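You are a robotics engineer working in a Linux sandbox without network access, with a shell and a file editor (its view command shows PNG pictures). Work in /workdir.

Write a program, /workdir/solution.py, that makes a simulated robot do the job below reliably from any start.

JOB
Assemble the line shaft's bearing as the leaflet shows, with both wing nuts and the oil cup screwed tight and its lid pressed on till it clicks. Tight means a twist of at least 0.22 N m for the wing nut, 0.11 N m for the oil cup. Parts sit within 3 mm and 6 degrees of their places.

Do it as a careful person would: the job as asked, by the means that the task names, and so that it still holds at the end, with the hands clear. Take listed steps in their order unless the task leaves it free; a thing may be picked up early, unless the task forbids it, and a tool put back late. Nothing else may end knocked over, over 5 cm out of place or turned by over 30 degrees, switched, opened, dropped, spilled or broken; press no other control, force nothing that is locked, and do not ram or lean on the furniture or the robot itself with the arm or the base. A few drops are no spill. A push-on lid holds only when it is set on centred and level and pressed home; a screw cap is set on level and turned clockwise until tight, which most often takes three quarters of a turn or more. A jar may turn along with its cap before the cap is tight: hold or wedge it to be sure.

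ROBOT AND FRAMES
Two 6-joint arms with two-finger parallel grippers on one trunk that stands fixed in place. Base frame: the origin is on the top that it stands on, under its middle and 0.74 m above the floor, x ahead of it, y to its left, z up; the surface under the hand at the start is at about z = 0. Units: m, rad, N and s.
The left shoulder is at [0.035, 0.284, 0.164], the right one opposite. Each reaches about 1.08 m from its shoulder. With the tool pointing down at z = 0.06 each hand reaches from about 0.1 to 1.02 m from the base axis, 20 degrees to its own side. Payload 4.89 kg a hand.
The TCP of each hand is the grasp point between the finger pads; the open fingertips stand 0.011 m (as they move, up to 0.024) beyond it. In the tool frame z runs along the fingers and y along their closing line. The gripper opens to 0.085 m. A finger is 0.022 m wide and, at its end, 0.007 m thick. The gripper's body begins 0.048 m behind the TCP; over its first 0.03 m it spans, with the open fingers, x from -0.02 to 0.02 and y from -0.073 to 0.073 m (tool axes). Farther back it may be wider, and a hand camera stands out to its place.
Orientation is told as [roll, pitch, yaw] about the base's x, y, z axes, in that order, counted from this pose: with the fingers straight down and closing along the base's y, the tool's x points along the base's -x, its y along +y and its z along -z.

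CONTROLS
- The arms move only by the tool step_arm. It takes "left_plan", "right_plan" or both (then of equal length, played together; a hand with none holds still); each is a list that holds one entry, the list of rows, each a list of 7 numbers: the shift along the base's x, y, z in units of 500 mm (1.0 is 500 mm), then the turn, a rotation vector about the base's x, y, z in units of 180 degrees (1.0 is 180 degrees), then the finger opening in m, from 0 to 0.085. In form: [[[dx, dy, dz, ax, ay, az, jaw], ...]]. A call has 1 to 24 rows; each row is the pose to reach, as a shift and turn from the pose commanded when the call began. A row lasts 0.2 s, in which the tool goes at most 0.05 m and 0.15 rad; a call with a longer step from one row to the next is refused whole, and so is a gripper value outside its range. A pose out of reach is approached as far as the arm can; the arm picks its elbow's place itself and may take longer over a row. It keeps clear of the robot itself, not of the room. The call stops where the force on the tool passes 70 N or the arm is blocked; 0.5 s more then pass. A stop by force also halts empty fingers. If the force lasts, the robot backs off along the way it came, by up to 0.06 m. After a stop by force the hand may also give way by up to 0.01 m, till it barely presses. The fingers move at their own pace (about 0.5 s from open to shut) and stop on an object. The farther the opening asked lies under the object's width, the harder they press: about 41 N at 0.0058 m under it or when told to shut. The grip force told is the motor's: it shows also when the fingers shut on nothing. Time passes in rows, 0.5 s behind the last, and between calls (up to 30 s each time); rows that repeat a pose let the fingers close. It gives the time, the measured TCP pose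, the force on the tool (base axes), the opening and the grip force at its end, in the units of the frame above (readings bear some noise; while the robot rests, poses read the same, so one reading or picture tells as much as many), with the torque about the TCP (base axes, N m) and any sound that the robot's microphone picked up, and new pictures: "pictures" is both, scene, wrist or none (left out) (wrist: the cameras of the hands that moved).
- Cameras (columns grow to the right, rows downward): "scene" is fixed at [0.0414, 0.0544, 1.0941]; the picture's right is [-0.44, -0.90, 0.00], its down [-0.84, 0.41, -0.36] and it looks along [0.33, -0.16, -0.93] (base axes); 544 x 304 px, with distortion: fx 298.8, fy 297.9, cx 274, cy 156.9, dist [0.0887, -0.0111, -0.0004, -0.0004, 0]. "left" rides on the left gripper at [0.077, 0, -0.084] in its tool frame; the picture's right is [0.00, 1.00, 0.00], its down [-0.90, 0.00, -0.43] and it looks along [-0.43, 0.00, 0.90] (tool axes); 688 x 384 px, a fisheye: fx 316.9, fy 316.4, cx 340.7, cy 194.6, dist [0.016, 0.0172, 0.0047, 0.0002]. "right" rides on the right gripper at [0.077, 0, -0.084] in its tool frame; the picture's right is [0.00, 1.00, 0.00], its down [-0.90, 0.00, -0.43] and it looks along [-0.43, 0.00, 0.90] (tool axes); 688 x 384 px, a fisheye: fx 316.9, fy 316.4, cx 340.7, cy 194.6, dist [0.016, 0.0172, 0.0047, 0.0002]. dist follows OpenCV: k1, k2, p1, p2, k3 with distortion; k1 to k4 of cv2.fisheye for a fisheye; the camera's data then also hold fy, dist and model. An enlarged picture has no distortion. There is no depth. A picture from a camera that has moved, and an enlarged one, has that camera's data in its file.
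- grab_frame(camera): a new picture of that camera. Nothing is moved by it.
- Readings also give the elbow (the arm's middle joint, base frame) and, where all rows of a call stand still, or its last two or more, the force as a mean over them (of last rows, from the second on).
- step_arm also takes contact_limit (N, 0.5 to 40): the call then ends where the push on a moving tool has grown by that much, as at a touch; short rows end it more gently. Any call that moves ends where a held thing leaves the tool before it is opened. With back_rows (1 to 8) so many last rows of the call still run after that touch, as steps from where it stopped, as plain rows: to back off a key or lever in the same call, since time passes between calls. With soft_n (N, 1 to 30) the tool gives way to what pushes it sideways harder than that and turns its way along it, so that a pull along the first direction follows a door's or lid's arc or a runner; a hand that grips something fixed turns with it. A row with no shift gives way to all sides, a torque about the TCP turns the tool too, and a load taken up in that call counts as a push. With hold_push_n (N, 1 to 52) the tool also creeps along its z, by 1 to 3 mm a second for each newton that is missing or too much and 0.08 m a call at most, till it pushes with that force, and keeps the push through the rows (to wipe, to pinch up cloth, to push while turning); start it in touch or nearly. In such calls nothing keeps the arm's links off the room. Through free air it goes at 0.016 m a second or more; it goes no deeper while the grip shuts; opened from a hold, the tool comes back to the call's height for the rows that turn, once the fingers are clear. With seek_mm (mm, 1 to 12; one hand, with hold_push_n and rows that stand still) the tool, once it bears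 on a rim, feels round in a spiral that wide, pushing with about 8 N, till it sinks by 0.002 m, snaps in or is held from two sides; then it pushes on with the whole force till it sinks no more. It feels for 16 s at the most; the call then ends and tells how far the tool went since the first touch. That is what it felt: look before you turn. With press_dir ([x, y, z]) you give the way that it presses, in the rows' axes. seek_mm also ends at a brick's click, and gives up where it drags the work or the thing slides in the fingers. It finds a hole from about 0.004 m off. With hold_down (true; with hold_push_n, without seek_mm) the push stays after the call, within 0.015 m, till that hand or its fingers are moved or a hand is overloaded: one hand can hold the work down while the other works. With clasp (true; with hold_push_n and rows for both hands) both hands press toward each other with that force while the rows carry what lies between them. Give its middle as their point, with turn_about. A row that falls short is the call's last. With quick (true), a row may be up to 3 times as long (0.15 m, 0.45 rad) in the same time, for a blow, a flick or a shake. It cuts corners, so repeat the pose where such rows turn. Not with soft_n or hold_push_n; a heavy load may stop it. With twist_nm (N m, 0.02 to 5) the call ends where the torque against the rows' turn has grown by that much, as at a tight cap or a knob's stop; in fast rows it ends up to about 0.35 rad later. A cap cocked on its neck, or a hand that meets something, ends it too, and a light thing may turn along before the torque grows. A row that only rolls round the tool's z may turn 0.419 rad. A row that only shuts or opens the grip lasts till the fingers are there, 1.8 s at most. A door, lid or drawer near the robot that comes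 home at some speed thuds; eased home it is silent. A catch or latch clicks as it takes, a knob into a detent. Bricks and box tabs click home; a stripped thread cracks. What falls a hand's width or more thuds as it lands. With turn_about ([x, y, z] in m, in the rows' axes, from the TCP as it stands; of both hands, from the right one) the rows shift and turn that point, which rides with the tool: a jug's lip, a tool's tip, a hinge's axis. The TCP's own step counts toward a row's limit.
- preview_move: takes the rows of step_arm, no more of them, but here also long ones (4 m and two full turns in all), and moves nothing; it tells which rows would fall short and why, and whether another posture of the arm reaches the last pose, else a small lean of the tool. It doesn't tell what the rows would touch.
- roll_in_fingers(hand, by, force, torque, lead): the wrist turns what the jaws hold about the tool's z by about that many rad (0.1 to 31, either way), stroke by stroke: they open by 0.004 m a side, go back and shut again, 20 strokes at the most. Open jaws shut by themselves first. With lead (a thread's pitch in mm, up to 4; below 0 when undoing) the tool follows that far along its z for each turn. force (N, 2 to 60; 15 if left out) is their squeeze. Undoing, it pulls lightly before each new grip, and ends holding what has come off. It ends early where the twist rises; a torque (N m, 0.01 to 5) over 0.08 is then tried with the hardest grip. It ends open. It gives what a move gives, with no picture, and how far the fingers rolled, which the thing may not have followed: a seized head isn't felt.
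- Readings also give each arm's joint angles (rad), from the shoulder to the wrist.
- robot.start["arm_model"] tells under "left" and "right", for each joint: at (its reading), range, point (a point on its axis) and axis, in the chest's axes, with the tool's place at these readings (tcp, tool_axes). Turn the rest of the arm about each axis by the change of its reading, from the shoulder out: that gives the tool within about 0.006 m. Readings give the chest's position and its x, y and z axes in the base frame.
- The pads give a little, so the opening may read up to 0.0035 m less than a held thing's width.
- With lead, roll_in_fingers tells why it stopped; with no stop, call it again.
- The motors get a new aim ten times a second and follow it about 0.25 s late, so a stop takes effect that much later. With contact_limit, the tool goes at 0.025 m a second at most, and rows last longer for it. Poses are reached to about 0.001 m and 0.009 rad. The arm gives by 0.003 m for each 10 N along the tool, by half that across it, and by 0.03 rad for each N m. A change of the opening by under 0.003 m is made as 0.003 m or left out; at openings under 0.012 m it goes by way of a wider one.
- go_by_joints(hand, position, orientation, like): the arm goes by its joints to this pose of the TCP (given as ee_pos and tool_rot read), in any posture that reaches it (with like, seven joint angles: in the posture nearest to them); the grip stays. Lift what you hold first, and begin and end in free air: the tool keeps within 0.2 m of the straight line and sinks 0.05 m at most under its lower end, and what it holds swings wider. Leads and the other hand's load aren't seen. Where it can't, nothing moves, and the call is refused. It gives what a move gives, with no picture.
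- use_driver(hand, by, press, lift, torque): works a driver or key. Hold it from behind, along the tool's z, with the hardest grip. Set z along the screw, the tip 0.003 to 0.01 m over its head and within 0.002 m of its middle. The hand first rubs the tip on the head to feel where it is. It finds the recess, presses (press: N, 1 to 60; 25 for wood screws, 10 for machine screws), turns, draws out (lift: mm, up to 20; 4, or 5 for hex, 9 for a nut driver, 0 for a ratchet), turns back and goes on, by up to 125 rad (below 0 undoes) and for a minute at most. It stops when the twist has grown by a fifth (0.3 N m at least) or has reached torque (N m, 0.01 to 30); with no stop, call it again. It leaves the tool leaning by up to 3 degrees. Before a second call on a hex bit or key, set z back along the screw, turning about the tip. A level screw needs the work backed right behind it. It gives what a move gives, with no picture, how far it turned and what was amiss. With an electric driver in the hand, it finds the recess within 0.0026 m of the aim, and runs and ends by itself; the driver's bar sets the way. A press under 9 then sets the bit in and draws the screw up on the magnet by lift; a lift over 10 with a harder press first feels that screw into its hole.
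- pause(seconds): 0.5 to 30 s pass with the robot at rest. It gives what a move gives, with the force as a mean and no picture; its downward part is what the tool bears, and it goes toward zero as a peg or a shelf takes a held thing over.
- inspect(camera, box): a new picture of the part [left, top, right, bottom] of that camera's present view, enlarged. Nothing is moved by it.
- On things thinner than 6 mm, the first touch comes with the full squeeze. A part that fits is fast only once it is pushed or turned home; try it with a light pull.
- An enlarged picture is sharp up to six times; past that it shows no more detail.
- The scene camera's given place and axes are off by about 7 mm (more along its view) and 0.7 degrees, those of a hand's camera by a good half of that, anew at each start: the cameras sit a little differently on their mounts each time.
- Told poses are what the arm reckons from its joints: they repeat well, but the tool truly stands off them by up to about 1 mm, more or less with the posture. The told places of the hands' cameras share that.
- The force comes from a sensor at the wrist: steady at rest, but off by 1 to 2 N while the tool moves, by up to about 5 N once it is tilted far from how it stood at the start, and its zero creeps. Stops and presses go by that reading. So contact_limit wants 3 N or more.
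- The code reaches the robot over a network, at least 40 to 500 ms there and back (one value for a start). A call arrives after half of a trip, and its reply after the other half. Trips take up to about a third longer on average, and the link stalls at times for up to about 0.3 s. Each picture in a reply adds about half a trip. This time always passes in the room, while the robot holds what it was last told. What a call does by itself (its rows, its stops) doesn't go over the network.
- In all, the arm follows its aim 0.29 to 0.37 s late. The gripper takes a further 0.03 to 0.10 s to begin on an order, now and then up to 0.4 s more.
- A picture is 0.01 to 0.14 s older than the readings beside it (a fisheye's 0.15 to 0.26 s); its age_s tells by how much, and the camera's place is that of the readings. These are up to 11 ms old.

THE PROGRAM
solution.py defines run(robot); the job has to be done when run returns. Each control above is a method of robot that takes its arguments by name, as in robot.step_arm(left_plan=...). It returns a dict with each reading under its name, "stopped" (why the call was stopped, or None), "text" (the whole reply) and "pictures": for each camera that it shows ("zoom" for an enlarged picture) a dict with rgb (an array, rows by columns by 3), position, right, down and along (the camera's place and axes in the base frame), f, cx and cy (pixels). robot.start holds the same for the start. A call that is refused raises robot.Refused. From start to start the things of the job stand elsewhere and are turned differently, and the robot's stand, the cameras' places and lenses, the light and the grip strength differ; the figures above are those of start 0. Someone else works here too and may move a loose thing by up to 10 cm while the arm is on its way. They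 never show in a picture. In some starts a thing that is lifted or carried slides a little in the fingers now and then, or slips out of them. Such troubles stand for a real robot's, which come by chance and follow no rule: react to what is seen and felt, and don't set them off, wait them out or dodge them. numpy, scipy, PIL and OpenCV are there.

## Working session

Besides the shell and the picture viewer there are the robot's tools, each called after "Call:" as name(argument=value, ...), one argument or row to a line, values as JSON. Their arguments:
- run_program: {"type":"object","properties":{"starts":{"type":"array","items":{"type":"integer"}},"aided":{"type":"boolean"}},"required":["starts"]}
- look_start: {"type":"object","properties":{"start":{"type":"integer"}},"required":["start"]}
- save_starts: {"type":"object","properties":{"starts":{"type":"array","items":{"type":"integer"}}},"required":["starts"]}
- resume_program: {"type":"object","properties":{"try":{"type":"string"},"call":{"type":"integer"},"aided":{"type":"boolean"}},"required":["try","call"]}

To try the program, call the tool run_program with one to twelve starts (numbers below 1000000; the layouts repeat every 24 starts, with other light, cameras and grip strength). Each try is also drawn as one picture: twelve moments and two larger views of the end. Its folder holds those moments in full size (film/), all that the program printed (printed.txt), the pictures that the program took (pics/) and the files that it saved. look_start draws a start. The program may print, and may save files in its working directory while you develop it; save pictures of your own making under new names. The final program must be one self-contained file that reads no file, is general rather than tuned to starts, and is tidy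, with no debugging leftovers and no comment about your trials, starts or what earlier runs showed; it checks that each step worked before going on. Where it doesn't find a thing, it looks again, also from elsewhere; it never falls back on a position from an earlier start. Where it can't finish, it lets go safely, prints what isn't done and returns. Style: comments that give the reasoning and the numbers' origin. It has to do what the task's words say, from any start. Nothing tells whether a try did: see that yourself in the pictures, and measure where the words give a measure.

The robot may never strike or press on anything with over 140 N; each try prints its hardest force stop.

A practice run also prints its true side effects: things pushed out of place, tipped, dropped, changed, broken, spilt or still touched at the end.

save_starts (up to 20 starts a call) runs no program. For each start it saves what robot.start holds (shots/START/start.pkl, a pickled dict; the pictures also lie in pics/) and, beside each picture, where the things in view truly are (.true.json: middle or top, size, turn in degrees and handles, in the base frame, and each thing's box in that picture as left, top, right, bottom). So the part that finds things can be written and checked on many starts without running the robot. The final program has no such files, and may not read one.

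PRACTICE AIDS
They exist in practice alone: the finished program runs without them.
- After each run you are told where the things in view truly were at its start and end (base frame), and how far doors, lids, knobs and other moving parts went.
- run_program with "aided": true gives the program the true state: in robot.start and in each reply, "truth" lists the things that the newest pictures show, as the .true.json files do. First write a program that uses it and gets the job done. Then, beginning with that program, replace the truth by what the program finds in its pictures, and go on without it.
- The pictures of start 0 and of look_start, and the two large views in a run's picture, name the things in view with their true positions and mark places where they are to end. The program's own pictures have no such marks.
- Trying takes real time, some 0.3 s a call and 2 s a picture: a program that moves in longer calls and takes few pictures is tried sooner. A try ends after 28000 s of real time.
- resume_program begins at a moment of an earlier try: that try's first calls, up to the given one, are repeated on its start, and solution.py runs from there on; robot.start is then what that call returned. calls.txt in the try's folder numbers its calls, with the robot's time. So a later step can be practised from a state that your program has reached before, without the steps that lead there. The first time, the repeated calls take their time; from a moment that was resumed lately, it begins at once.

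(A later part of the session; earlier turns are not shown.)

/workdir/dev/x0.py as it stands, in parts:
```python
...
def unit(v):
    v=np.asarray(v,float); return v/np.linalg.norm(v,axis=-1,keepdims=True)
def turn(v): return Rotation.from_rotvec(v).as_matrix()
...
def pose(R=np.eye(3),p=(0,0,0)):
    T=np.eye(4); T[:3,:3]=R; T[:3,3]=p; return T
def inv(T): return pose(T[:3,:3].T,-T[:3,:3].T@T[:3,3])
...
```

Call:
run_program(
  starts=[8],
  aided=true,
)

```text
start 8: the program ran to its end; ended at 418 s after 230 calls; force stops 0; side effects: none; picture: runs/007_start8/film.png
truly, at the start (base frame, m): bearing pedestal middle [0.261, -0.081, 0.05], turned 163.0 degrees; half brass middle [0.399, 0.35, 0.018], turned 43.0 degrees; half brass middle [0.365, 0.237, 0.023], turned 90.0 degrees; collared shaft middle [0.228, 0.111, 0.023], turned -34.0 degrees; boxwood spacer middle [0.304, 0.126, 0.016], turned 98.0 degrees; boxwood spacer middle [0.237, 0.283, 0.016], turned 82.0 degrees; iron yoke middle [0.286, -0.301, 0.03], turned -87.0 degrees; wing nut middle [0.355, -0.27, 0.017], turned 138.0 degrees; wing nut middle [0.218, -0.237, 0.009], turned -147.0 degrees; oil cup middle [0.418, -0.411, 0.025], turned -57.0 degrees; oil cup lid middle [0.224, -0.296, 0.015], turned 119.0 degrees; bearing leaflet middle [0.563, -0.1, 0.133], turned -90.0 degrees; right bearing board middle [0.336, -0.309, 0.01], turned -87.0 degrees; new carrot seed tin middle [0.42, -0.78, 0.141], turned -74.0 degrees; left bearing board middle [0.33, 0.235, 0.015], turned -90.0 degrees
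truly, at the end (base frame, m): bearing pedestal middle [0.261, -0.081, 0.05], turned 163.0 degrees; half brass middle [0.399, 0.35, 0.018], turned 43.0 degrees; half brass middle [0.365, 0.237, 0.023], turned 90.0 degrees; collared shaft middle [0.126, 0.077, 0.018], turned 155.0 degrees; boxwood spacer middle [0.304, 0.126, 0.016], turned 98.0 degrees; boxwood spacer middle [0.237, 0.283, 0.016], turned 82.0 degrees; iron yoke middle [0.286, -0.301, 0.03], turned -87.0 degrees; wing nut middle [0.355, -0.27, 0.017], turned 138.0 degrees; wing nut middle [0.218, -0.237, 0.009], turned -147.0 degrees; oil cup middle [0.418, -0.411, 0.025], turned -57.0 degrees; oil cup lid middle [0.224, -0.296, 0.015], turned 119.0 degrees; right bearing board middle [0.336, -0.309, 0.01], turned -87.0 degrees; bearing leaflet middle [0.563, -0.1, 0.133], turned -90.0 degrees; left bearing board middle [0.33, 0.235, 0.015], turned -90.0 degrees
truly, parts that move: cabbage seed drawer slides from 0 (shut) to 195 (open) mm: 0 at the start, 0 to 0 on the way, 0 at the end
SHORT t: 266.6
left_ee_pos: [0.3995, 0.3995, 0.3797]
left_tool_rot: [0.0, 0.001, -0.003]
left_contact_force: [0.6, -0.5, -0.1]
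left_torque: [0.08, 0.07, -0.02]
left_gripper_width: 0.0851
left_grip_force: 0.1
left_joint angles: [-0.344, -0.419, 0.0, 1.81, 1.389, 1.573, -0.347]
left_elbow: [-0.0999, 0.355, 0.552]
right_ee_pos: [0.2413, -0.3003, 0.1515]
right_tool_rot: [-0.003, -0.157, 0.0]
right_contact_force: [0.0, 0.5, 0.6]
right_torque: [-0.1, 0.04, 0.0]
right_gripper_width: 0.0851
right_grip_force: 0.1
right_joint angles: [-0.096, -1.007, 0.0, 2.618, 1.768, 1.56, -0.096]
right_elbow: [-0.2969, -0.378, 0.3911]
right hand out of reach, approached as far as the arm can: row 5 (row 5: the arm would meet the robot's body; short by 0.003 m and 0.017 rad)
right joints allow a turn about the tool's z of: [1.222, -1.047]
chest position: [0.0, -0.0001, 0.1641]
chest axes: [[1.0, -0.0001, 0.0], [0.0001, 1.0, 0.0], [0.0, 0.0, 1.0]]
```

```bash
cd /workdir; cat > dev/ba.py <<'E'
import sys; sys.path.insert(0,'dev')
from x0 import *
from scipy.optimize import least_squares
def camT(z): return pose(np.stack([z['right'],z['down'],z['along']],1),z['position'])
def calib(S,verbose=True):
    sift=cv2.SIFT_create(contrastThreshold=0.008); F=[]
    for z in S:
        g=cv2.cvtColor(z['rgb'],cv2.COLOR_RGB2GRAY); g=np.uint8(255*(g/255.)**0.6)
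        k,d=sift.detectAndCompute(cv2.GaussianBlur(g,(0,0),0.8),None)
        F.append((np.array([[(p.pt[0]-0.25-z['cx'])/z['f'],(p.pt[1]-0.25-z['cy'])/z['f'],1] for p in k]),d))
    pairs=[]
    def err(D,i,j,a,b):
        A=camT(S[i])@D; B=camT(S[j])@D
        ra=unit(a@A[:3,:3].T); rb=unit(b@B[:3,:3].T); n=unit(np.cross(ra,rb)); t=B[:3,3]-A[:3,3]
        s=np.sum(np.cross(t,rb)*n,1)/np.linalg.norm(np.cross(ra,rb),axis=1)
        return n@t, A[:3,3]+s[:,None]*ra
    for i in range(len(S)):
        for j in range(i):
            if np.linalg.norm(S[i]['position']-S[j]['position'])<0.04: continue
            m=[x for x,y in cv2.BFMatcher().knnMatch(F[i][1],F[j][1],k=2) if x.distance<0.75*y.distance]
            if len(m)<8: continue
            a=F[i][0][[x.queryIdx for x in m]]; b=F[j][0][[x.trainIdx for x in m]]
            e,P=err(np.eye(4),i,j,a,b); ok=(abs(e)<0.012)&(abs(P[:,2])<0.04)
            if ok.sum()>=6: pairs.append((i,j,a[ok],b[ok]))
    def f(x):
        D=pose(turn(x[:3]),x[3:6]); return np.concatenate([err(D,*p)[0] for p in pairs])*1000
    x=np.zeros(6)
    for sc in (2,0.5,0.2): x=least_squares(f,x,loss='cauchy',f_scale=sc,x_scale=[.01]*3+[.003]*3).x
    r=f(x); D=pose(turn(x[:3]),x[3:6])
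    P=np.concatenate([err(D,*p)[1] for p in pairs])[abs(r)<0.3]
    if verbose:
        print(len(pairs),len(r),'deg',np.round(np.degrees(x[:3]),3),'mm',np.round(x[3:]*1000,2),'med',np.median(abs(r)))
        h,e=np.histogram(P[:,2]*1000,np.arange(-4,30,0.5)); print([(float(a),int(b)) for a,b in zip(e,h) if b>len(P)/100])
    return D
if __name__=='__main__':
    S=pickle.load(open(sys.argv[1]+'/shots.pkl','rb')); out={}
    for h in ('left','right'):
        s=[z for z in S if z['hand']==h]
        print(np.round(inv(s[0]['tool'])@camT(s[0]),4))
        calib([z for z in s if z['tag']=='ped'])
        out[h]=calib([z for z in s if z['tag'] in('ped','lboard','rboard','yoke','shaft')])
    pickle.dump(out,open('tmp/cal.pkl','wb'))
E
time python3 dev/ba.py runs/007_start8
```

```text
[[-9.000e-04 -9.023e-01 -4.311e-01  7.720e-02]
 [ 1.000e+00 -7.000e-04 -7.000e-04 -5.000e-04]
 [ 3.000e-04 -4.311e-01  9.023e-01 -8.490e-02]
 [ 0.000e+00  0.000e+00  0.000e+00  1.000e+00]]
20 725 deg [-0.584  0.084  0.221] mm [ -0.52   0.58 168.42] med 0.2629040827627427
[(27.5, 8), (28.0, 10), (28.5, 19), (29.0, 13)]
67 1338 deg [-0.396  0.32  -0.121] mm [-3.16  3.51 -1.44] med 0.2439729204529637
[(-2.5, 9), (-2.0, 12), (-1.5, 23), (-1.0, 48), (-0.5, 107), (0.0, 204), (0.5, 110), (1.0, 54), (1.5, 22), (2.0, 15), (2.5, 10), (3.0, 8), (20.5, 8), (21.0, 8), (22.0, 9), (22.5, 11)]
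[[-1.500e-03 -9.025e-01 -4.307e-01  7.740e-02]
 [ 1.000e+00 -1.100e-03 -1.100e-03  2.000e-04]
 [ 5.000e-04 -4.307e-01  9.025e-01 -8.480e-02]
 [ 0.000e+00  0.000e+00  0.000e+00  1.000e+00]]
26 964 deg [-0.144 -0.533  0.642] mm [-0.68  1.57 60.53] med 0.26735716133272347
[(9.0, 8), (9.5, 11), (10.0, 7), (10.5, 22), (11.0, 34), (11.5, 68), (12.0, 73), (12.5, 53), (13.0, 32), (13.5, 23), (14.0, 24), (14.5, 22), (15.0, 14), (15.5, 12), (16.0, 12), (16.5, 7), (17.0, 10), (17.5, 6)]
64 1578 deg [-0.215 -0.413  0.261] mm [-1.63  1.52 -1.98] med 0.343126513647535
[(-3.0, 11), (-2.0, 9), (-1.5, 9), (-1.0, 26), (-0.5, 51), (0.0, 67), (0.5, 95), (1.0, 82), (1.5, 50), (2.0, 43), (2.5, 11), (3.0, 26), (3.5, 21), (4.0, 18), (4.5, 14), (5.0, 11), (5.5, 8), (24.5, 8)]
real	0m18.831s
user	0m24.919s
sys	0m1.149s
```

```bash
cd /workdir; cat > tmp/a.py <<'E'
import cv2,numpy as np,pickle
S=pickle.load(open('runs/007_start8/shots.pkl','rb'))
print([(i,z['tag']) for i,z in enumerate(S)])
def t(i): return np.uint8(255*(cv2.resize(S[i]['rgb'][::-1,::-1,::-1],(400,400),interpolation=cv2.INTER_AREA)/255.)**0.7)
rows=[[46,47,49,50],[52,55,56,53],[58,59,61,62],[63,65,67,68]]
cv2.imwrite('tmp/v.png',np.vstack([np.hstack([t(i) for i in r]) for r in rows]))
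E
python3 tmp/a.py | cut -c 600-
```

```text
ped'), (42, 'ped'), (43, 'ped'), (44, 'ped'), (45, 'yoke'), (46, 'yoke'), (47, 'yoke'), (48, 'yoke'), (49, 'yoke'), (50, 'yoke'), (51, 'nut'), (52, 'nut'), (53, 'nut'), (54, 'nut'), (55, 'nut'), (56, 'nut'), (57, 'cup'), (58, 'cup'), (59, 'cup'), (60, 'cup'), (61, 'cup'), (62, 'cup'), (63, 'lid'), (64, 'lid'), (65, 'lid'), (66, 'lid'), (67, 'lid'), (68, 'lid'), (69, 'rboard'), (70, 'rboard'), (71, 'rboard')]
```

View /workdir/tmp/v.png

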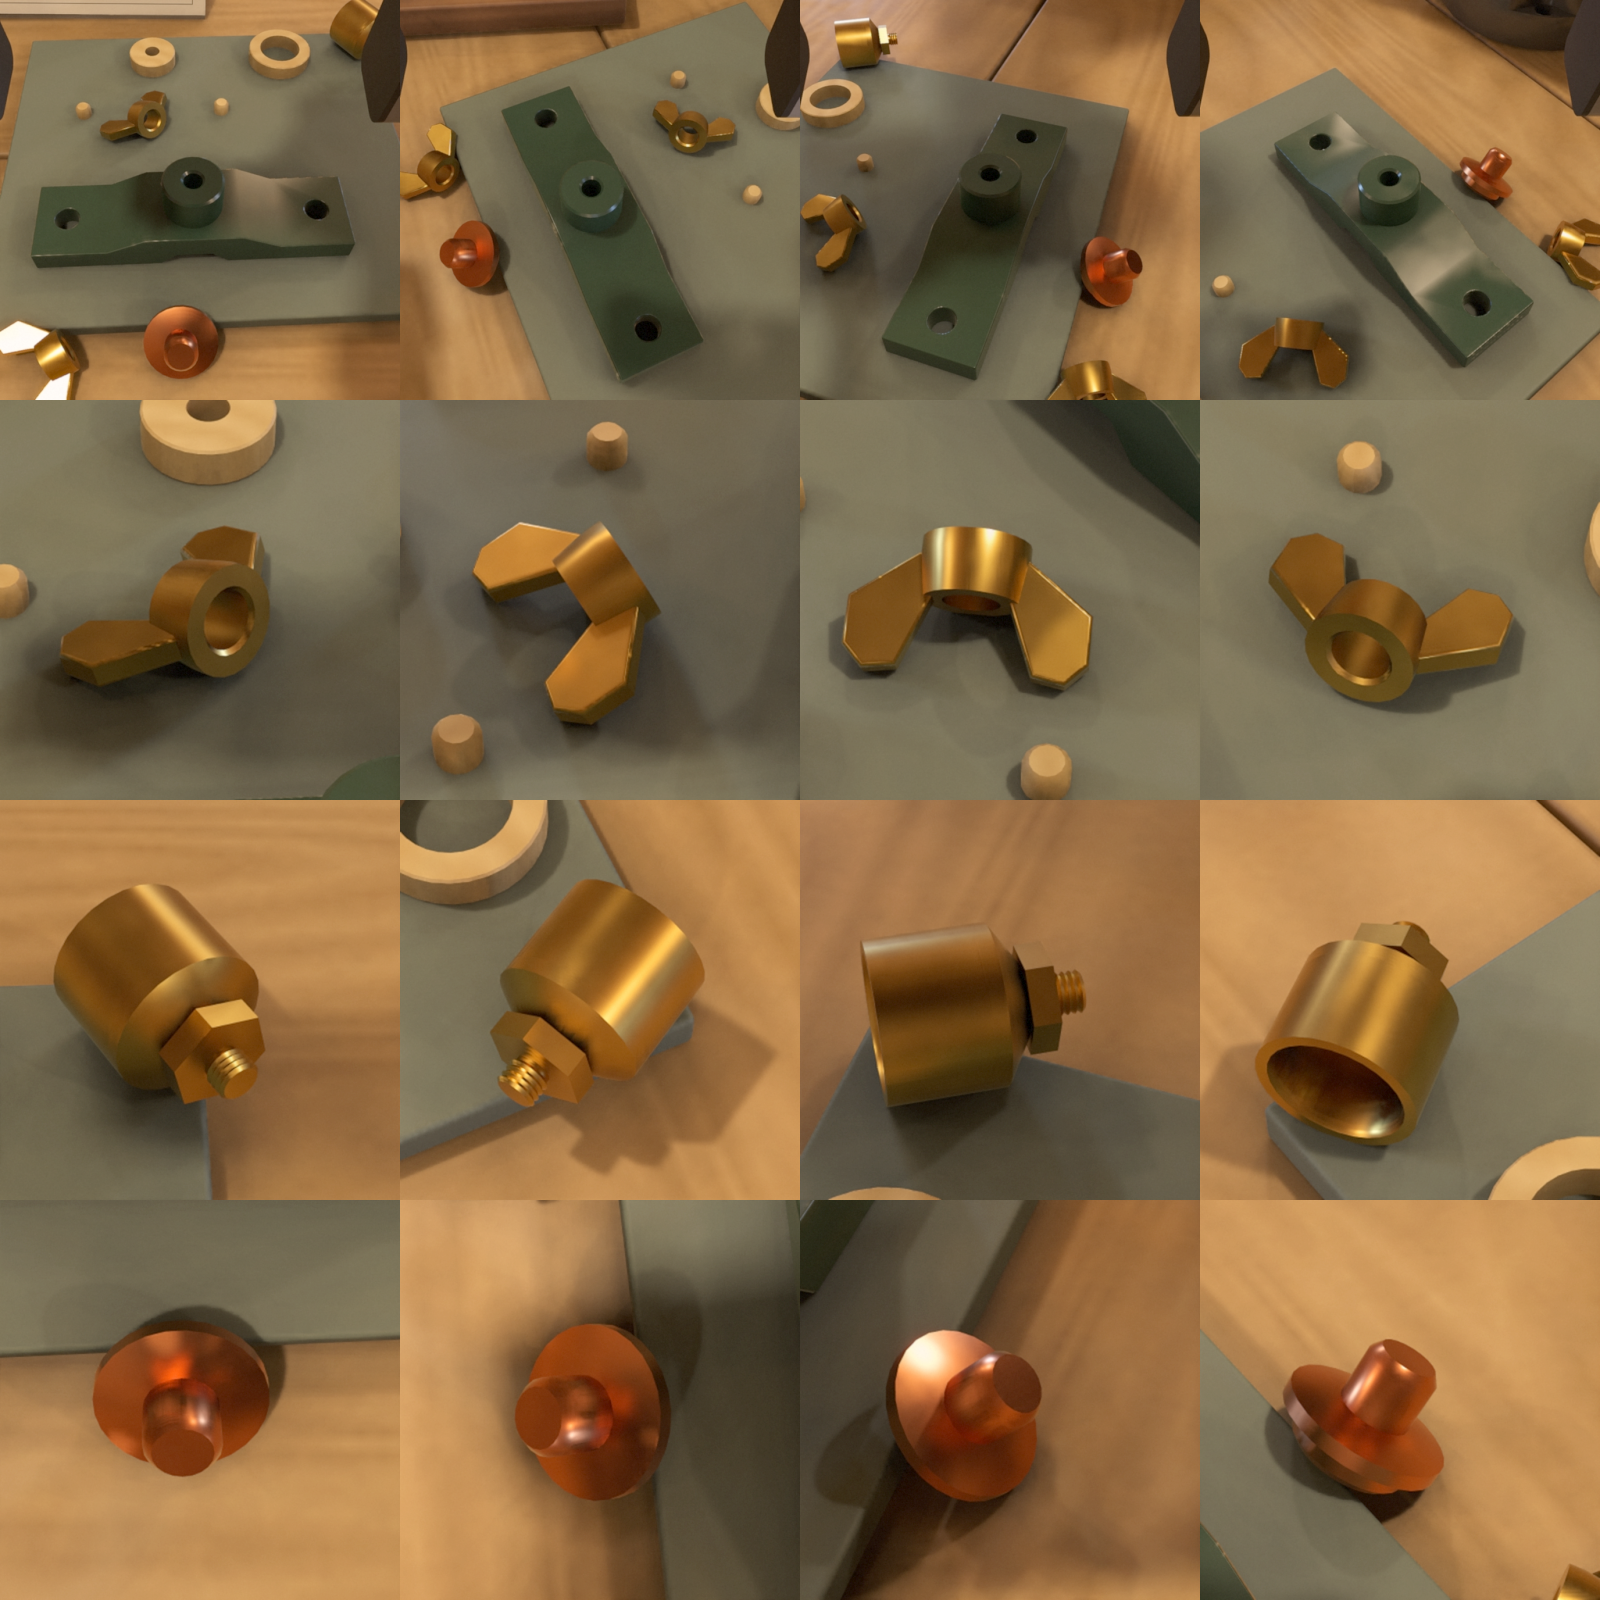

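```bash
cd /workdir; cat > dev/p1_geometry.py <<'E'
import itertools

import cv2
import numpy as np
from scipy import ndimage
from scipy.spatial.transform import Rotation

MM = 0.001
X, Y, Z = np.eye(3)


# ------------------------------------------------------------------ geometry

def unit(v):
    v = np.asarray(v, float)
    return v / (np.linalg.norm(v, axis=-1, keepdims=True) + 1e-12)


def turn(vector):
    return Rotation.from_rotvec(vector).as_matrix()


def rotvec(R):
    return Rotation.from_matrix(R).as_rotvec()


def pose(R=np.eye(3), p=(0, 0, 0)):
    """A 4 x 4 pose, or a stack of them."""
    R, p = np.asarray(R), np.asarray(p)
    T = np.zeros(np.broadcast_shapes(R.shape[:-2], p.shape[:-1]) + (4, 4))
    T[..., :3, :3], T[..., :3, 3], T[..., 3, 3] = R, p, 1
    return T


def shift(v):
    return pose(p=v)


def spin(vector):
    return pose(turn(vector))


def inv(T):
    return np.linalg.inv(T)


def apply(T, points):
    """Points carried by a pose; a stack of poses gives a stack of point sets."""
    points = np.asarray(points)
    origin = T[..., :3, 3] if points.ndim == 1 else T[..., None, :3, 3]
    return points @ np.swapaxes(T[..., :3, :3], -1, -2) + origin


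def frame(y, z, p=(0, 0, 0)):
    """The pose with this z axis whose y axis lies nearest to the one given."""
    z = unit(z)
    x = unit(np.cross(y, z))
    return pose(np.stack(np.broadcast_arrays(x, np.cross(z, x), z), -1), p)


def angle(a, b):
    return np.arccos(np.clip(np.sum(unit(a) * unit(b), -1), -1, 1))


def gap(A, B):
    """Distance and angle between two poses."""
    return (np.linalg.norm(A[:3, 3] - B[:3, 3]),
            np.linalg.norm(rotvec(A[:3, :3] @ B[:3, :3].T)))


def between(A, B, steps):
    """Poses on the straight way from A (left out) to B."""
    s = np.arange(1, steps + 1)[:, None] / steps
    R = turn(s * rotvec(B[:3, :3] @ A[:3, :3].T)) @ A[:3, :3]
    return pose(R, A[:3, 3] + s * (B[:3, 3] - A[:3, 3]))


def heading(a):
    return np.stack([np.cos(a), np.sin(a), np.zeros_like(a)], -1)


def circle(count):
    return np.arange(count) * 2 * np.pi / count


# -------------------------------------------------------------------- shapes

def outline_distance(outline, points):
    """Signed distance of 2-d points from a polygon, below zero inside."""
    nearest = np.full(points.shape[:-1], np.inf)
    inside = np.zeros(points.shape[:-1], bool)
    for a, b in zip(outline, np.roll(outline, -1, 0)):
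        e, d = b - a, points - a
        s = np.clip(d @ e / (e @ e), 0, 1)
        nearest = np.minimum(nearest, np.linalg.norm(d - s[..., None] * e, axis=-1))
        if e[1]:
            crosses = (a[1] > points[..., 1]) != (b[1] > points[..., 1])
            inside ^= crosses & (d[..., 0] < d[..., 1] * e[0] / e[1])
    return np.where(inside, -nearest, nearest)


class Solid:
    """An outline (mm) drawn out from low to high or, without them, spun about an axis.

    Drawn out along z it is given as (x, y), along y as (x, z); spun, as (radius, height).
    """
    FACETS = 40

    def __init__(self, outline, low=None, high=None, axis='z', at=(0, 0, 0)):
        outline = np.array(outline, float) * MM
        if cv2.contourArea(outline.astype(np.float32), oriented=True) < 0:
            outline = outline[::-1]
        self.outline = outline
        self.span = None if low is None else (low * MM, high * MM)
        self.order = [0, 1, 2] if axis == 'z' else [0, 2, 1]
        self.at = np.array(at) * MM

    def edges(self):
        """Each edge as its two ends and the normals of the two faces that meet there."""
        o = self.outline
        along = unit(np.roll(o, -1, 0) - o)
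        normal = np.stack([along[:, 1], -along[:, 0]], 1)
        found = []
        for a, b, before, n in zip(o, np.roll(o, -1, 0), np.roll(normal, 1, 0), normal):
            if self.span:
                low, high = self.span
                found += [[(*a, low), (*a, high), (*before, 0), (*n, 0)],
                          [(*a, low), (*b, low), (*n, 0), -Z], [(*a, high), (*b, high), (*n, 0), Z]]
                continue
            half = np.pi / self.FACETS
            for t in circle(self.FACETS):
                def spun(v, by):
                    return v[0] * np.cos(t + by), v[0] * np.sin(t + by), v[1]
                if a[0] > 0:
                    found.append([spun(a, -half), spun(a, half), spun(before, 0), spun(n, 0)])
                if a[0] + b[0] > 0 and abs(n[0]) > 0.05:
                    found.append([spun(a, 0), spun(b, 0), spun(n, -half), spun(n, half)])
        found = np.array(found)[..., self.order]
        found[:, :2] += self.at
        return found

    def distance(self, axes):
        """Signed distance on the grid that three coordinate lists span."""
        u, v, w = (axes[k] - self.at[k] for k in self.order)
        if self.span:
            flat = outline_distance(self.outline, np.stack(np.meshgrid(u, v, indexing='ij'), -1))
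            flat = flat[:, :, None].astype(np.float32)
            end = np.maximum(self.span[0] - w, w - self.span[1]).astype(np.float32)
            d = (np.hypot(np.maximum(flat, 0), np.maximum(end, 0))
                 + np.minimum(np.maximum(flat, end), 0))
        else:
            # The axis is no surface, so the outline's points on it are moved past it.
            outline = np.where((self.outline[:, :1] == 0) & [True, False], -1.0, self.outline)
            radius, step = np.hypot(u[:, None], v), 0.1 * MM
            radii = np.arange(0, radius.max() + 2 * step, step)
            table = outline_distance(outline, np.stack(np.meshgrid(radii, w, indexing='ij'), -1))
            d = table.astype(np.float32)[np.rint(radius / step).astype(int)]
        return d.transpose(self.order)


class Shape:
    """A rigid thing: points along its edges to match with pictures, and a distance grid
    that tells what is hidden and what would collide."""

    def __init__(self, solids, holes=(), voxel=0.5 * MM, spacing=1.0 * MM):
        edges = np.concatenate([s.edges() for s in solids])
        corners = edges[:, :2].reshape(-1, 3)
        self.low, self.high = corners.min(0), corners.max(0)
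        self.middle = (self.low + self.high) / 2
        self.radius = np.linalg.norm(corners - self.middle, axis=1).max()
        self.voxel, self.origin = voxel, self.low - 12 * voxel
        axes = [np.arange(a, b + 12.5 * voxel, voxel) for a, b in zip(self.origin, self.high)]
        self.grid = solids[0].distance(axes)
        for s in solids[1:]:
            self.grid = np.minimum(self.grid, s.distance(axes))
        for s in holes:
            self.grid = np.maximum(self.grid, -s.distance(axes))
            rims = s.edges()
            rims[:, 2:] *= -1
            rims[:, 2:, 2] *= -1
            edges = np.concatenate([edges, rims])
        self.grid = np.ascontiguousarray(self.grid)

        a, b, n1, n2 = edges.transpose(1, 0, 2)
        length = np.linalg.norm(b - a, axis=1)
        count = np.maximum(1, np.rint(length / spacing)).astype(int)
        k = np.repeat(np.arange(len(edges)), count)
        s = np.concatenate([(np.arange(c) + 0.5) / c for c in count])
        points = a[k] + s[:, None] * (b - a)[k]
        outward = unit(n1 + n2)[k]
        # Edges that lie buried where two solids join are dropped.
        keep = ((self.distance(points + 1.2 * voxel * outward) > 0.3 * voxel)
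                & (np.abs(self.distance(points)) < voxel))
        k = k[keep]
        self.points, self.outward = points[keep], outward[keep]
        self.tangent, self.normals = unit(b - a)[k], (n1[k], n2[k])
        self.length = (length / count)[k]
        self.sharp = angle(n1, n2)[k] > np.radians(28)
        cell = np.floor(self.points / (self.radius / 6)).astype(int)
        self.skin = self.points[np.unique(cell, axis=0, return_index=True)[1]]

    def distance(self, points):
        """Signed distance from the surface; outside the grid a close lower bound."""
        index = (points.reshape(-1, 3) - self.origin) / self.voxel
        within = np.clip(index, 0, np.array(self.grid.shape) - 1)
        d = ndimage.map_coordinates(self.grid, within.T, order=1, prefilter=False)
        beyond = np.linalg.norm(index - within, axis=1) * self.voxel
        rim = 12 * self.voxel
        d = np.where(beyond > 0, np.sqrt(d * d + beyond * (beyond + 2 * rim)), d)
        return d.reshape(points.shape[:-1])

    def hides(self, points, eye):
        """Whether the shape stands between each of the points and the eye."""
        ray = unit(eye - points)
        with np.errstate(divide='ignore', invalid='ignore'):
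            ends = np.stack([self.low - points, self.high - points]) / ray
        enter = np.maximum(np.nanmax(ends.min(0), 1), 0)
        leave = np.minimum(np.nanmin(ends.max(0), 1), np.linalg.norm(eye - points, axis=1))
        hidden = leave > enter
        s = enter[hidden, None] + (leave - enter)[hidden, None] * np.linspace(0.15, 1, 24) ** 2
        probes = points[hidden, None] + s[..., None] * ray[hidden, None]
        index = np.rint((probes - self.origin) / self.voxel).astype(int)
        hidden[hidden] = (self.grid[tuple(index.transpose(2, 0, 1))] < -0.4 * self.voxel).any(1)
        return hidden

    def visible(self, eye, every=1):
        """Which edge points show from the eye, and which of these lie on a contour."""
        sight = eye - self.points
        front1, front2 = (np.sum(n * sight, 1) > 0 for n in self.normals)
        contour = front1 != front2
        k = np.flatnonzero(contour | (self.sharp & front1))[::every]
        k = k[~self.hides(self.points[k] + 0.7 * self.voxel * self.outward[k], eye)]
        return k, contour[k]


def box(x, y, z, at=(0, 0, 0)):
    """A block of x by y mm about a middle, between the two heights z."""
    corners = np.array([(-1, -1), (1, -1), (1, 1), (-1, 1)]) * (x / 2, y / 2)
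    return Solid(corners, *z, at=at)


def mirrored(half):
    """A whole outline from its half at x above 0."""
    return list(half) + [(-x, z) for x, z in half[::-1]]


def hexagon(radius, start=0.0):
    return radius * heading(circle(6) + start)[:, :2]


def ring(inner, outer, low, high, at=(0, 0, 0)):
    return Solid([(inner, low), (outer, low), (outer, high), (inner, high)], at=at)


E
cat > dev/p3_arm.py <<'E'
# ---------------------------------------------------------------------- arms

# Link lengths, as robot.start['arm_model'] gives them: upper arm, forearm, the offsets of
# upper arm and wrist from the first axis, the wrist's cross link, and wrist to TCP.
UPPER_ARM, FOREARM, UPPER_OFFSET, WRIST_OFFSET, WRIST_LINK, TOOL = (
    0.425, 0.392, 0.138, 0.134, 0.100, 0.242)
DOWN = np.diag([-1.0, 1.0, -1.0])  # the tool's axes at roll = pitch = yaw = 0
WIDE = 0.085
ROW_SHIFT, ROW_TURN = 0.045, 0.14  # just under what one row may do


def fingertip(jaw):
    """How far the fingertips stand beyond the TCP. They swing on 57.5 mm links, which gives
    the stated 11 mm when open and 24 mm when shut."""
    return np.sqrt(0.0575 ** 2 - (jaw / 2 - 0.0057) ** 2) - 0.033


def gripper_boxes(jaw):
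    """The hand as boxes (pose in the tool frame, half sizes), measured in the other hand's
    pictures. The two pads come first."""
    tip, y = fingertip(jaw), jaw / 2
    swing = (WIDE - jaw) / WIDE

    def link(a, b, width, thickness, s):
        a, b = (np.array([0, s * v[0], v[1]]) for v in (a, b))
        return frame(Y, b - a, (a + b) / 2), (width / 2, thickness / 2, np.linalg.norm(b - a) / 2)

    hinge, knuckle = (y + 0.0075, tip - 0.0445), (y + 0.0255, tip - 0.051)
    outer = (0.0635 - 0.008 * swing, -0.094 + 0.024 * swing)
    links = [((y + 0.0035, tip - 0.0375), (y + 0.0035, tip), 0.022, 0.007),
             ((y + 0.010, tip - 0.040), (y + 0.010, tip - 0.006), 0.015, 0.007),
             ((y + 0.001, tip - 0.0445), (knuckle[0] + 0.004, knuckle[1]), 0.028, 0.015),
             ((0.0132, -0.077), hinge, 0.036, 0.013), (outer, knuckle, 0.026, 0.013)]
    return [link(*v, s) for v in links for s in (1, -1)] + [
        (shift([0, 0, -0.068]), (0.020, 0.036, 0.020)),  # palm
        (shift([0, 0, -0.130]), (0.038, 0.042, 0.045)),  # body
        (shift([-0.045, 0, -0.104]), (0.010, 0.020, 0.020)),  # plug
        (pose(turn(-0.445 * Y), [0.082, 0, -0.098]), (0.015, 0.022, 0.014))]  # camera


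def gripper_points(jaw):
    """Points on the hand's surface, densest on the fingertips."""
    found = []
    for k, (T, half) in enumerate(gripper_boxes(jaw)):
        spacing = 0.0045 if k < 2 else 0.007 if k < 4 else 0.012 if k < 10 else 0.02
        axes = [np.linspace(-h, h, int(np.ceil(2 * h / spacing)) + 1) for h in half]
        grid = np.stack(np.meshgrid(*axes), -1).reshape(-1, 3)
        found.append(apply(T, grid[(np.abs(grid) > np.array(half) - 1e-6).any(1)]))
    return np.concatenate(found)


def gripper_distance(jaw, points, skip=0):
    """Distance of points (tool frame) from the hand, leaving out its first boxes."""
    nearest = np.full(points.shape[:-1], np.inf)
    for T, half in gripper_boxes(jaw)[skip:]:
        d = np.abs(apply(inv(T), points)) - half
        outside = np.linalg.norm(np.maximum(d, 0), axis=-1)
        nearest = np.minimum(nearest, outside + np.minimum(d.max(-1), 0))
    return nearest


class Kinematics:
    """One arm in the posture it starts in: elbow up, wrist not flipped."""

    # Spheres along the links: from joint, to joint, radius, count. The joints are numbered
    # as joints() returns them. The first 16 spheres are base, shoulder and upper arm, the
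    # last 12 the wrist's end and the hand.
    LINKS = [(0, 1, 0.068, 3), (1, 2, 0.062, 3), (2, 3, 0.056, 10), (3, 4, 0.058, 3),
             (4, 5, 0.043, 10), (5, 6, 0.043, 4), (6, 7, 0.043, 3), (7, 8, 0.042, 5),
             (9, 9, 0.026, 1), (10, 11, 0.022, 3), (12, 13, 0.022, 3)]
    RADII = np.concatenate([[r] * n for _, _, r, n in LINKS])

    def __init__(self, start, name):
        model = start['arm_model'][name]
        self.side = -1 if name == 'left' else 1
        self.base = np.array(start['chest position']) + model['point'][0]
        self.limits = np.delete(np.array(model['range']), 2, 0) + [0.03, -0.03]
        # Stay clear of the stretched elbow and of the wrist's singular postures.
        self.limits[2, 0], self.limits[4] = 0.3, (0.25, np.pi - 0.25)

    def joints(self, q):
        """The tool's pose, and the joints' places from the foot to the fingers."""
        q = np.moveaxis(np.asarray(q), -1, 0)[..., None]
        ahead = heading(self.side * q[0][..., 0])
        across = np.cross(Z, ahead)
        aside = self.side * across

        def leaning(a):
            return ahead * np.sin(a) + Z * np.cos(a)

        pitch = q[1] + q[2] - q[3]
        link = leaning(pitch + np.pi / 2)
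        z = -leaning(pitch) * np.sin(q[4]) + aside * np.cos(q[4])
        x = -link * np.cos(q[5]) - self.side * np.cross(z, link) * np.sin(q[5])
        y = np.cross(z, x)
        shoulder = self.base + UPPER_OFFSET * aside
        elbow = shoulder + UPPER_ARM * leaning(q[1])
        inner = elbow - 0.131 * aside
        wrist = inner + FOREARM * leaning(q[1] + q[2])
        cross = wrist + (WRIST_OFFSET - 0.007) * aside
        hub = cross + WRIST_LINK * link
        tcp = hub + TOOL * z
        places = [self.base * (1, 1, 0.2) + 0 * z, self.base + 0 * z, shoulder, elbow, inner,
                  wrist, cross, hub, tcp - 0.1 * z, tcp + 0.08 * x - 0.098 * z,
                  tcp + 0.05 * y - 0.075 * z, tcp + 0.03 * y,
                  tcp - 0.05 * y - 0.075 * z, tcp - 0.03 * y]
        return pose(np.stack([x, y, z], -1), tcp), places

    def spheres(self, q):
        T, at = self.joints(q)
        return T, np.stack([at[a] + s * (at[b] - at[a]) for a, b, _, n in self.LINKS
                            for s in np.linspace(0, 1, n)], -2)

    def allowed(self, q):
        """Within the joints' ranges, with the wrist ahead of the first axis."""
        pitch = q[..., 1] + q[..., 2] - q[..., 3]
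        reach = (UPPER_ARM * np.sin(q[..., 1]) + FOREARM * np.sin(q[..., 1] + q[..., 2])
                 + WRIST_LINK * np.cos(pitch))
        return ((q > self.limits[:, 0]) & (q < self.limits[:, 1])).all(-1) & (reach > 0.05)

    def solve(self, T):
        """Joint angles for tool poses; not a number where there are none."""
        x, z = T[..., :3, 0], T[..., :3, 2]
        hub = T[..., :3, 3] - TOOL * z - self.base
        with np.errstate(invalid='ignore'):
            reach = np.sqrt(hub[..., 0] ** 2 + hub[..., 1] ** 2 - WRIST_OFFSET ** 2)
            yaw = np.arctan2(hub[..., 1], hub[..., 0]) - np.arctan2(self.side * WRIST_OFFSET, reach)
            ahead = heading(yaw)
            bend = np.arccos(self.side * np.sum(np.cross(Z, ahead) * z, -1))
            pitch = np.arctan2(-np.sum(z * ahead, -1), -z[..., 2])
            link = ahead * np.cos(pitch)[..., None] - Z * np.sin(pitch)[..., None]
            roll = self.side * np.arctan2(-np.sum(x * np.cross(z, link), -1), -np.sum(x * link, -1))
            u, v = reach - WRIST_LINK * np.cos(pitch), hub[..., 2] + WRIST_LINK * np.sin(pitch)
            elbow = np.arccos((u * u + v * v - UPPER_ARM ** 2 - FOREARM ** 2)
                              / (2 * UPPER_ARM * FOREARM))
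            lift = np.arctan2(u, v) - np.arctan2(FOREARM * np.sin(elbow),
                                                 UPPER_ARM + FOREARM * np.cos(elbow))
        q = np.stack([self.side * yaw, lift, elbow, lift + elbow - pitch, bend, roll], -1)
        return np.where(self.allowed(q)[..., None], q, np.nan)

    def self_clearance(self, spheres):
        """The least gap of the hand from its own arm's base, upper arm and forearm."""
        least = np.inf
        for a, b in ((slice(32, None), slice(0, 16)), (slice(40, None), slice(19, 28))):
            d = np.linalg.norm(spheres[..., a, None, :] - spheres[..., None, b, :], axis=-1)
            least = np.minimum(least, (d - self.RADII[a, None] - self.RADII[b]).min((-1, -2)))
        return least


E
cat > tmp/a.py <<'E'
import pickle
exec(open('dev/p1_geometry.py').read()+open('dev/p3_arm.py').read())
S=pickle.load(open('runs/007_start8/shots.pkl','rb')); st=pickle.load(open('shots/8/start.pkl','rb'))
for h in ('left','right'):
    K=Kinematics(st,h); e=[]
    for z in S:
        if z['hand']==h:
            q=np.delete(z['q'],2); T=K.joints(q)[0]; e.append([*gap(T,z['tool']),np.abs(K.solve(z['tool'])-q).max(),K.self_clearance(K.spheres(q)[1])])
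    e=np.array(e); print(np.nanmax(e,0),np.nanmin(e,0),np.isnan(e).sum())
print(len(gripper_points(0.03)),len(K.RADII))
P=pickle.load(open('runs/006_start0/shots.pkl','rb'))
def bp(z,px,py,tile):
    u=687-(px-460*tile[0])*688/460; v=687-(py-460*tile[1])*688/460
    return z['position'],z['along']+z['right']*(u-z['cx'])/z['f']+z['down']*(v-z['cy'])/z['f']
for i,px,py in [(0,230,172),(0,230,225),(0,232,458),(0,212,458),(0,253,458),(1,705,140),(1,690,175),(1,652,458)]:
    o,r=bp(P[i],px,py,(i,0)); print(i,np.round(o,3),np.round(r,3), np.round(o-r*o[1]/r[1],3) if i else '')
E
python3 tmp/a.py
```

```text
[0.00123929 0.00240082 0.00315976 0.18912492] [0.00013085 0.00020367 0.000542   0.06602486] 0
[0.00096466 0.00355338 0.00297049 0.18264081] [0.00011534 0.00021293 0.0006234  0.01726562] 0
962 48
0 [0.211 0.001 0.44 ] [-0.386 -0.004 -0.937] 
0 [0.211 0.001 0.44 ] [-0.52  -0.004 -0.854] 
0 [0.211 0.001 0.44 ] [-1.108 -0.008 -0.492] 
0 [0.211 0.001 0.44 ] [-1.108  0.051 -0.492] 
0 [0.211 0.001 0.44 ] [-1.108 -0.071 -0.492] 
1 [0.265 0.146 0.462] [-0.489 -0.322 -0.853] [0.043 0.    0.076]
1 [0.265 0.146 0.462] [-0.57  -0.315 -0.774] [0.001 0.    0.105]
1 [0.265 0.146 0.462] [-1.107 -0.483 -0.141] [-0.069  0.     0.42 ]
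```

```bash
cd /workdir; cat > dev/p4_view.py <<'E'
# ------------------------------------------------------- pictures and fitting

class View:
    """An enlarged picture from a hand's camera, with where the hand stood."""

    def __init__(self, picture, arm):
        self.rgb, self.arm = picture['rgb'], arm
        self.f, self.centre = picture['f'], np.array([picture['cx'], picture['cy']])
        self.told = frame(picture['down'], picture['along'], picture['position'])
        self.hands = [(a.tool.copy(), a.width) for a in (arm, arm.other)]
        self.tool = self.hands[0][0]
        self.slopes = {}

    @property
    def T(self):
        return self.told @ self.arm.mount

    @property
    def eye(self):
        return self.T[:3, 3]

    def project(self, points):
        local = apply(inv(self.T), points)
        return self.f * local[..., :2] / np.maximum(local[..., 2:], 1e-3) + self.centre

    def rays(self, pixels):
        local = (np.asarray(pixels, float) - self.centre) / self.f
        return unit(np.concatenate([local, np.ones_like(local[..., :1])], -1)) @ self.T[:3, :3].T

    def ground(self, pixels, height):
        """Where the pixels' rays meet a level plane."""
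        rays = self.rays(pixels)
        return self.eye + rays * (height - self.eye[2]) / np.minimum(rays[..., 2:], -1e-3)

    def shows(self, points):
        """Whether points lie in the picture with neither hand before them."""
        pixels = self.project(points)
        seen = ((pixels > 3) & (pixels < np.array(self.rgb.shape[1::-1]) - 4)).all(-1)
        return seen & ~hands_hide(self.hands, self.eye, points)

    def slope(self, level):
        """The colour gradients of the picture halved so many times."""
        if level not in self.slopes:
            image = self.rgb.astype(np.float32)
            for _ in range(level):
                image = cv2.pyrDown(image)
            self.slopes[level] = colour_slopes(image)
        return self.slopes[level]


def hands_hide(hands, eye, points):
    """Whether a finger or palm of the hands (pose, opening) is between eye and points."""
    hidden = np.zeros(points.shape[:-1], bool)
    for tool, jaw in hands:
        own = np.linalg.norm(apply(inv(tool), eye) - LENS[:3, 3]) < 0.02
        for T, half in gripper_boxes(jaw)[:11 if own else None]:
            back = inv(tool @ T)
            start = apply(back, eye)
            ray = apply(back, points) - start + 1e-12
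            a, b = (-np.array(half) - start) / ray, (half - start) / ray
            enter, leave = np.minimum(a, b).max(-1), np.maximum(a, b).min(-1)
            hidden |= (enter < leave) & (enter < 0.995) & (leave > 0)
    return hidden


def colour_slopes(image):
    """Gradients of log brightness and of two log colour ratios. Logarithms make them
    independent of the exposure; the ratios count more because shadows hardly change them."""
    mix = np.array([[1 / 3, 1 / 3, 1 / 3], [2.5, -2.5, 0], [0, 1.5, -1.5]], np.float32)
    logs = cv2.transform(np.log(cv2.GaussianBlur(image, (0, 0), 0.9) + 10), mix)
    return [cv2.Sobel(logs, cv2.CV_32F, *d, scale=1 / 8) for d in ((1, 0), (0, 1))]


def sample(image, pixels):
    pixels = np.asarray(pixels, np.float32)
    return cv2.remap(image, pixels[..., 0], pixels[..., 1], cv2.INTER_LINEAR,
                     borderMode=cv2.BORDER_REPLICATE)


FAINT = 0.035  # a colour gradient, per pixel, between wood grain and a part's edge


class Edges:
    """The edges of a shape that one view should show."""

    def __init__(self, view, shape, T, others=(), most=260):
        self.view = view
        every = max(1, int(np.count_nonzero(shape.sharp) / (2.2 * most)))
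        k, contour = shape.visible(apply(inv(T), view.eye), every)
        world = apply(T, shape.points[k])
        seen = view.shows(world)
        for other in others:
            back = inv(other.T)
            seen[seen] = ~other.shape.hides(apply(back, world[seen]), apply(back, view.eye))
        self.share = seen.mean() if len(k) else 0.0
        self.index, self.contour = k[seen], contour[seen]
        self.points, self.tangent = shape.points[self.index], shape.tangent[self.index]
        self.weight = shape.length[self.index] * np.where(self.contour, 1.0, 0.6)
        self.weight /= max(self.weight.sum(), 1e-9)

    def search(self, T, reach):
        """Look to both sides of each edge point for the picture's edge. Gives the points, the
        way across them, how far along that the edge lies, and how clear it is (0 to 1)."""
        view = self.view
        points = apply(T, self.points)
        across = unit(np.cross(self.tangent @ T[:3, :3].T, points - view.eye))
        pixels = view.project(points)
        step = view.project(points + reach * across) - pixels
        size = np.median(np.linalg.norm(step, axis=1))
        level = int(np.clip(np.log2(size / 3.0), 0, 3))
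        s = np.linspace(-1, 1, 17)
        where = (pixels[:, None] + s[:, None] * step[:, None]) / 2 ** level
        gx, gy = (sample(g, where) for g in view.slope(level))
        nx, ny = unit(step).T[:, :, None, None]
        normal = np.sum((gx * nx + gy * ny) ** 2, -1)
        total = np.sum(gx * gx + gy * gy, -1)
        strength = np.sqrt(normal)
        clear = (normal / (total + 1e-9)) ** 3 * normal / (normal + FAINT ** 2)
        left, mid, right = strength[:, :-2], strength[:, 1:-1], strength[:, 2:]
        merit = clear[:, 1:-1] * ((mid >= left) & (mid >= right)) * np.exp(-1.5 * s[1:-1] ** 2)
        rows, best = np.arange(len(points)), (merit * mid ** 0.3).argmax(1)
        a, b, c = left[rows, best], mid[rows, best], right[rows, best]
        fine = np.clip((c - a) / (2 * (2 * b - a - c) + 1e-9), -0.5, 0.5)
        return points, across, (s[best + 1] + fine / 8) * reach, merit[rows, best]


def fit(things, views, reaches, others=(), calibrate=False, wobble=0.4 * MM):
    """Move the things till their edges lie on the pictures' edges.

    Each thing has a shape, a pose T and 'leeway': how far its pose may stray from where it
    began, as three angles and three shifts in its own axes. Every view may be off by about
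    'wobble', as the arms' reckoning is. With 'calibrate' the cameras' mounts are fitted too.
    Sets each thing's 'match', the mean clearness of its edges.
    """
    arms = list({v.arm.name: v.arm for v in views}.values()) if calibrate else []
    first_view, first_arm = 6 * len(things), 6 * len(things) + 3 * len(views)
    leeway = np.concatenate([t.leeway for t in things] + [[wobble] * 3] * len(views)
                            + [[0.01] * 3 + [0.005] * 3] * len(arms))
    state = np.zeros(len(leeway))
    state[first_arm:] = [x for a in arms for x in (*rotvec(a.mount[:3, :3]), *a.mount[:3, 3])]
    for n, reach in enumerate(reaches):
        if n % 3 == 0:
            pairs = [(i, j, Edges(v, t.shape, t.T, [o for o in others if o is not t]))
                     for i, t in enumerate(things) for j, v in enumerate(views)]
            pairs = [p for p in pairs if len(p[2].points) >= 12]
        if not pairs:
            break
        rows, offsets, weights, matches = [], [], [], np.zeros((len(things), 2))
        for i, j, edges in pairs:
            thing, slot = things[i], slice(first_view + 3 * j, first_view + 3 * j + 3)
            points, across, offset, clear = edges.search(shift(state[slot]) @ thing.T, reach)
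            row = np.zeros((len(points), len(state)))
            local = across @ thing.T[:3, :3]
            row[:, 6 * i:6 * i + 6] = np.hstack([np.cross(edges.points - thing.shape.middle, local), local])
            row[:, slot] = across
            if calibrate:
                k, T = first_arm + 6 * arms.index(views[j].arm), views[j].T
                local = across @ T[:3, :3]
                row[:, k:k + 6] = -np.hstack([np.cross(apply(inv(T), points), local), local])
            rows.append(row)
            offsets.append(offset)
            # Neighbouring points err alike, so a whole outline counts as 60 readings.
            weights.append(60 * edges.share * edges.weight * clear / (0.3 * reach) ** 2)
            matches[i] += edges.share * (edges.weight @ clear), edges.share
        J, r, w = np.concatenate(rows), np.concatenate(offsets), np.concatenate(weights)
        step = np.zeros(len(state))
        for scale in (1.0, 0.4, 0.25):
            trust = w / (1 + ((r - J @ step) / (scale * reach)) ** 2)
            step = np.linalg.solve(J.T @ (J * trust[:, None]) + np.diag(leeway ** -2.0),
                                   J.T @ (trust * r) - state / leeway ** 2)
        state += step
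        for thing, d, (total, share) in zip(things, step[:first_view].reshape(-1, 6), matches):
            middle = thing.shape.middle
            thing.T = thing.T @ shift(middle + d[3:]) @ spin(d[:3]) @ shift(-middle)
            thing.match, thing.shown = total / max(share, 1e-6), share
        for arm, d in zip(arms, step[first_arm:].reshape(-1, 6)):
            arm.mount = arm.mount @ pose(turn(d[:3]), d[3:])
    return state[first_view:first_arm].reshape(-1, 3)


E
cat > dev/p2_models.py <<'E'
def half_octagon(across):
    a, b = across / 2, across / 2 * np.tan(np.pi / 8)
    bore = 12.3 * heading(np.linspace(0, -np.pi, 17))[:, :2]
    return [(-a, 0), (-a, -b), (-b, -a), (b, -a), (a, -b), (a, 0)] + bore.tolist()


def make_shapes():
    stud = [(0, 60), (5, 60), (5, 98.5), (3.8, 100), (0, 100)]
    block = mirrored([(8, 46), (19, 57), (19, 65), (75, 65), (75, 30)])
    wing = [(8, 2), (18, 9), (22, 17), (21, 23), (17, 25), (13.5, 23), (7, 10)]
    peg = [(0, 9), (4, 9), (4, 17), (3, 19), (0, 19)]
    return {
        'pedestal': Shape(
            [box(240, 130, (0, 20)), box(200, 52, (20, 32)), Solid(block, -20, 20, 'y')]
            + [Solid(stud, at=(x, 0, 0)) for x in (-60, 60)]
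            + [Solid(hexagon(8), 31, 38, at=(x, 0, 0)) for x in (-88, 88)], voxel=MM, spacing=1.5 * MM),
        'brass': Shape([Solid(half_octagon(38), -22, 22, 'y'), Solid(half_octagon(50), 21, 26, 'y'),
                        Solid(half_octagon(50), -26, -21, 'y')]),
        'shaft': Shape([Solid([(0, -55), (11, -55), (12, -54), (12, -34), (18, -34), (18, -28), (12, -28),
                               (12, 28), (18, 28), (18, 34), (12, 34), (12, 54), (11, 55), (0, 55)], axis='y')]),
        'spacer': Shape([ring(5.5, 12, 0, 12)], spacing=0.7 * MM),
        'yoke': Shape([Solid(mirrored([(8, 7), (15, 0), (75, 0), (75, 12), (40, 12), (20, 21)]), -20, 20, 'y'),
                       Solid([(4, 15), (14, 15), (14, 39), (4, 39)])],
                      [Solid([(0, 0), (5.5, 0), (5.5, 12), (0, 12)], at=(x, 0, 0)) for x in (-60, 60)]),
        'nut': Shape([Solid([(5, 0), (9, 0), (7.8, 11), (5, 11)]), Solid(wing, -2.5, 2.5, 'y'),
                      Solid([(-x, z) for x, z in wing], -2.5, 2.5, 'y')], voxel=0.35 * MM, spacing=0.7 * MM),
        'cup': Shape([Solid([(0, 0), (3.8, 0), (3.8, 7), (8, 7), (8, 12), (15, 15.5), (15, 38), (12.5, 38), (12.5, 18), (0, 18)]),
                      Solid(hexagon(10), 6, 11)], voxel=0.35 * MM, spacing=0.7 * MM),
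        'lid': Shape([Solid([(0, 0), (12, 0), (12, 4), (16, 4), (16, 7), (7, 10), (7, 21), (5.5, 23), (0, 23)])],
                     voxel=0.35 * MM, spacing=0.7 * MM),
    }


E
cat > dev/off.py <<'E'
# offline helpers: load the program's parts and recorded pictures
import pickle, glob, time, sys, os, json
from types import SimpleNamespace as NS
def load(*parts):
    for p in parts: exec(compile(open(glob.glob(f'/workdir/dev/p{p}_*.py')[0]).read(),f'p{p}','exec'),globals())
def mkviews(S):
    arms={h:NS(name=h,mount=np.eye(4),tool=shift([0,0,5.]),width=0.085) for h in('left','right')}
    far=NS(tool=shift([0,0,5.]),width=0.085); V=[]
    for z in S:
        a=arms[z['hand']]; a.tool=z['tool']; a.width=z.get('width',0.085); a.other=NS(tool=z.get('otool',far.tool),width=z.get('owidth',0.085))
        v=View(z,a); v.tag=z.get('tag'); V.append(v)
    return V,arms
def overlay(v,things,size=None,crop=True,off=None,gamma=0.7,others=()):
    im=np.uint8(255*(v.rgb[:,:,::-1]/255.)**gamma).copy(); allp=[]
    for t in things:
        e=Edges(v,t.shape,t.T,others,most=1500); 
        if len(e.points): allp.append(v.project(apply(t.T,e.points)+(0 if off is None else off)))
    P=np.concatenate(allp) if allp else np.array([[0,0],[687,687.]])
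    c=(P.min(0)+P.max(0))/2; h=(P.max(0)-P.min(0)).max()*0.6+5
    if not crop: c=np.array([344,344.]); h=344
    size=size or 688; k=size/2/h
    im=cv2.warpAffine(im,np.array([[k,0,size/2-k*c[0]],[0,k,size/2-k*c[1]]]),(size,size),flags=cv2.INTER_LINEAR)
    for p in (P-c)*k+size/2: cv2.circle(im,(int(p[0]*16),int(p[1]*16)),10,(255,255,0),-1,cv2.LINE_AA,4)
    return im
def sheet(ims,cols,name='tmp/v.png'):
    ims=list(ims)
    while len(ims)%cols: ims.append(ims[0]*0)
    cv2.imwrite(name,np.vstack([np.hstack(ims[i:i+cols]) for i in range(0,len(ims),cols)]))
E
cat >> dev/p3_arm.py <<'E'
LENS = frame([-0.9025, 0, -0.4307], [-0.4307, 0, 0.9025], [0.077, 0, -0.0845])
E
cat > tmp/a.py <<'E'
exec(open('dev/off.py').read()); load(1,2,3,4)
t=time.time(); SH=make_shapes(); print(time.time()-t,{k:(len(s.points),s.grid.size) for k,s in SH.items()})
V,arms=mkviews(pickle.load(open('runs/007_start8/shots.pkl','rb')))
cal=pickle.load(open('tmp/cal.pkl','rb'))
for h in arms: arms[h].mount=cal[h]
ped=NS(shape=SH['pedestal'],T=pose(turn(np.radians(163)*Z),[0.261,-0.081,0]),leeway=[1e-5,1e-5,0.1,0.01,0.01,1e-5])
W=[v for v in V if v.tag=='ped']
sheet([overlay(W[i],[ped],760) for i in (0,4,5,17)],2)
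E
python3 tmp/a.py
```

```text
1.193915605545044 {'pedestal': (4046, 5134375), 'brass': (1890, 1209375), 'shaft': (5520, 2305205), 'spacer': (1680, 261121), 'yoke': (3828, 3514875), 'nut': (1772, 1101696), 'cup': (4050, 1651014), 'lid': (2520, 1224496)}
```

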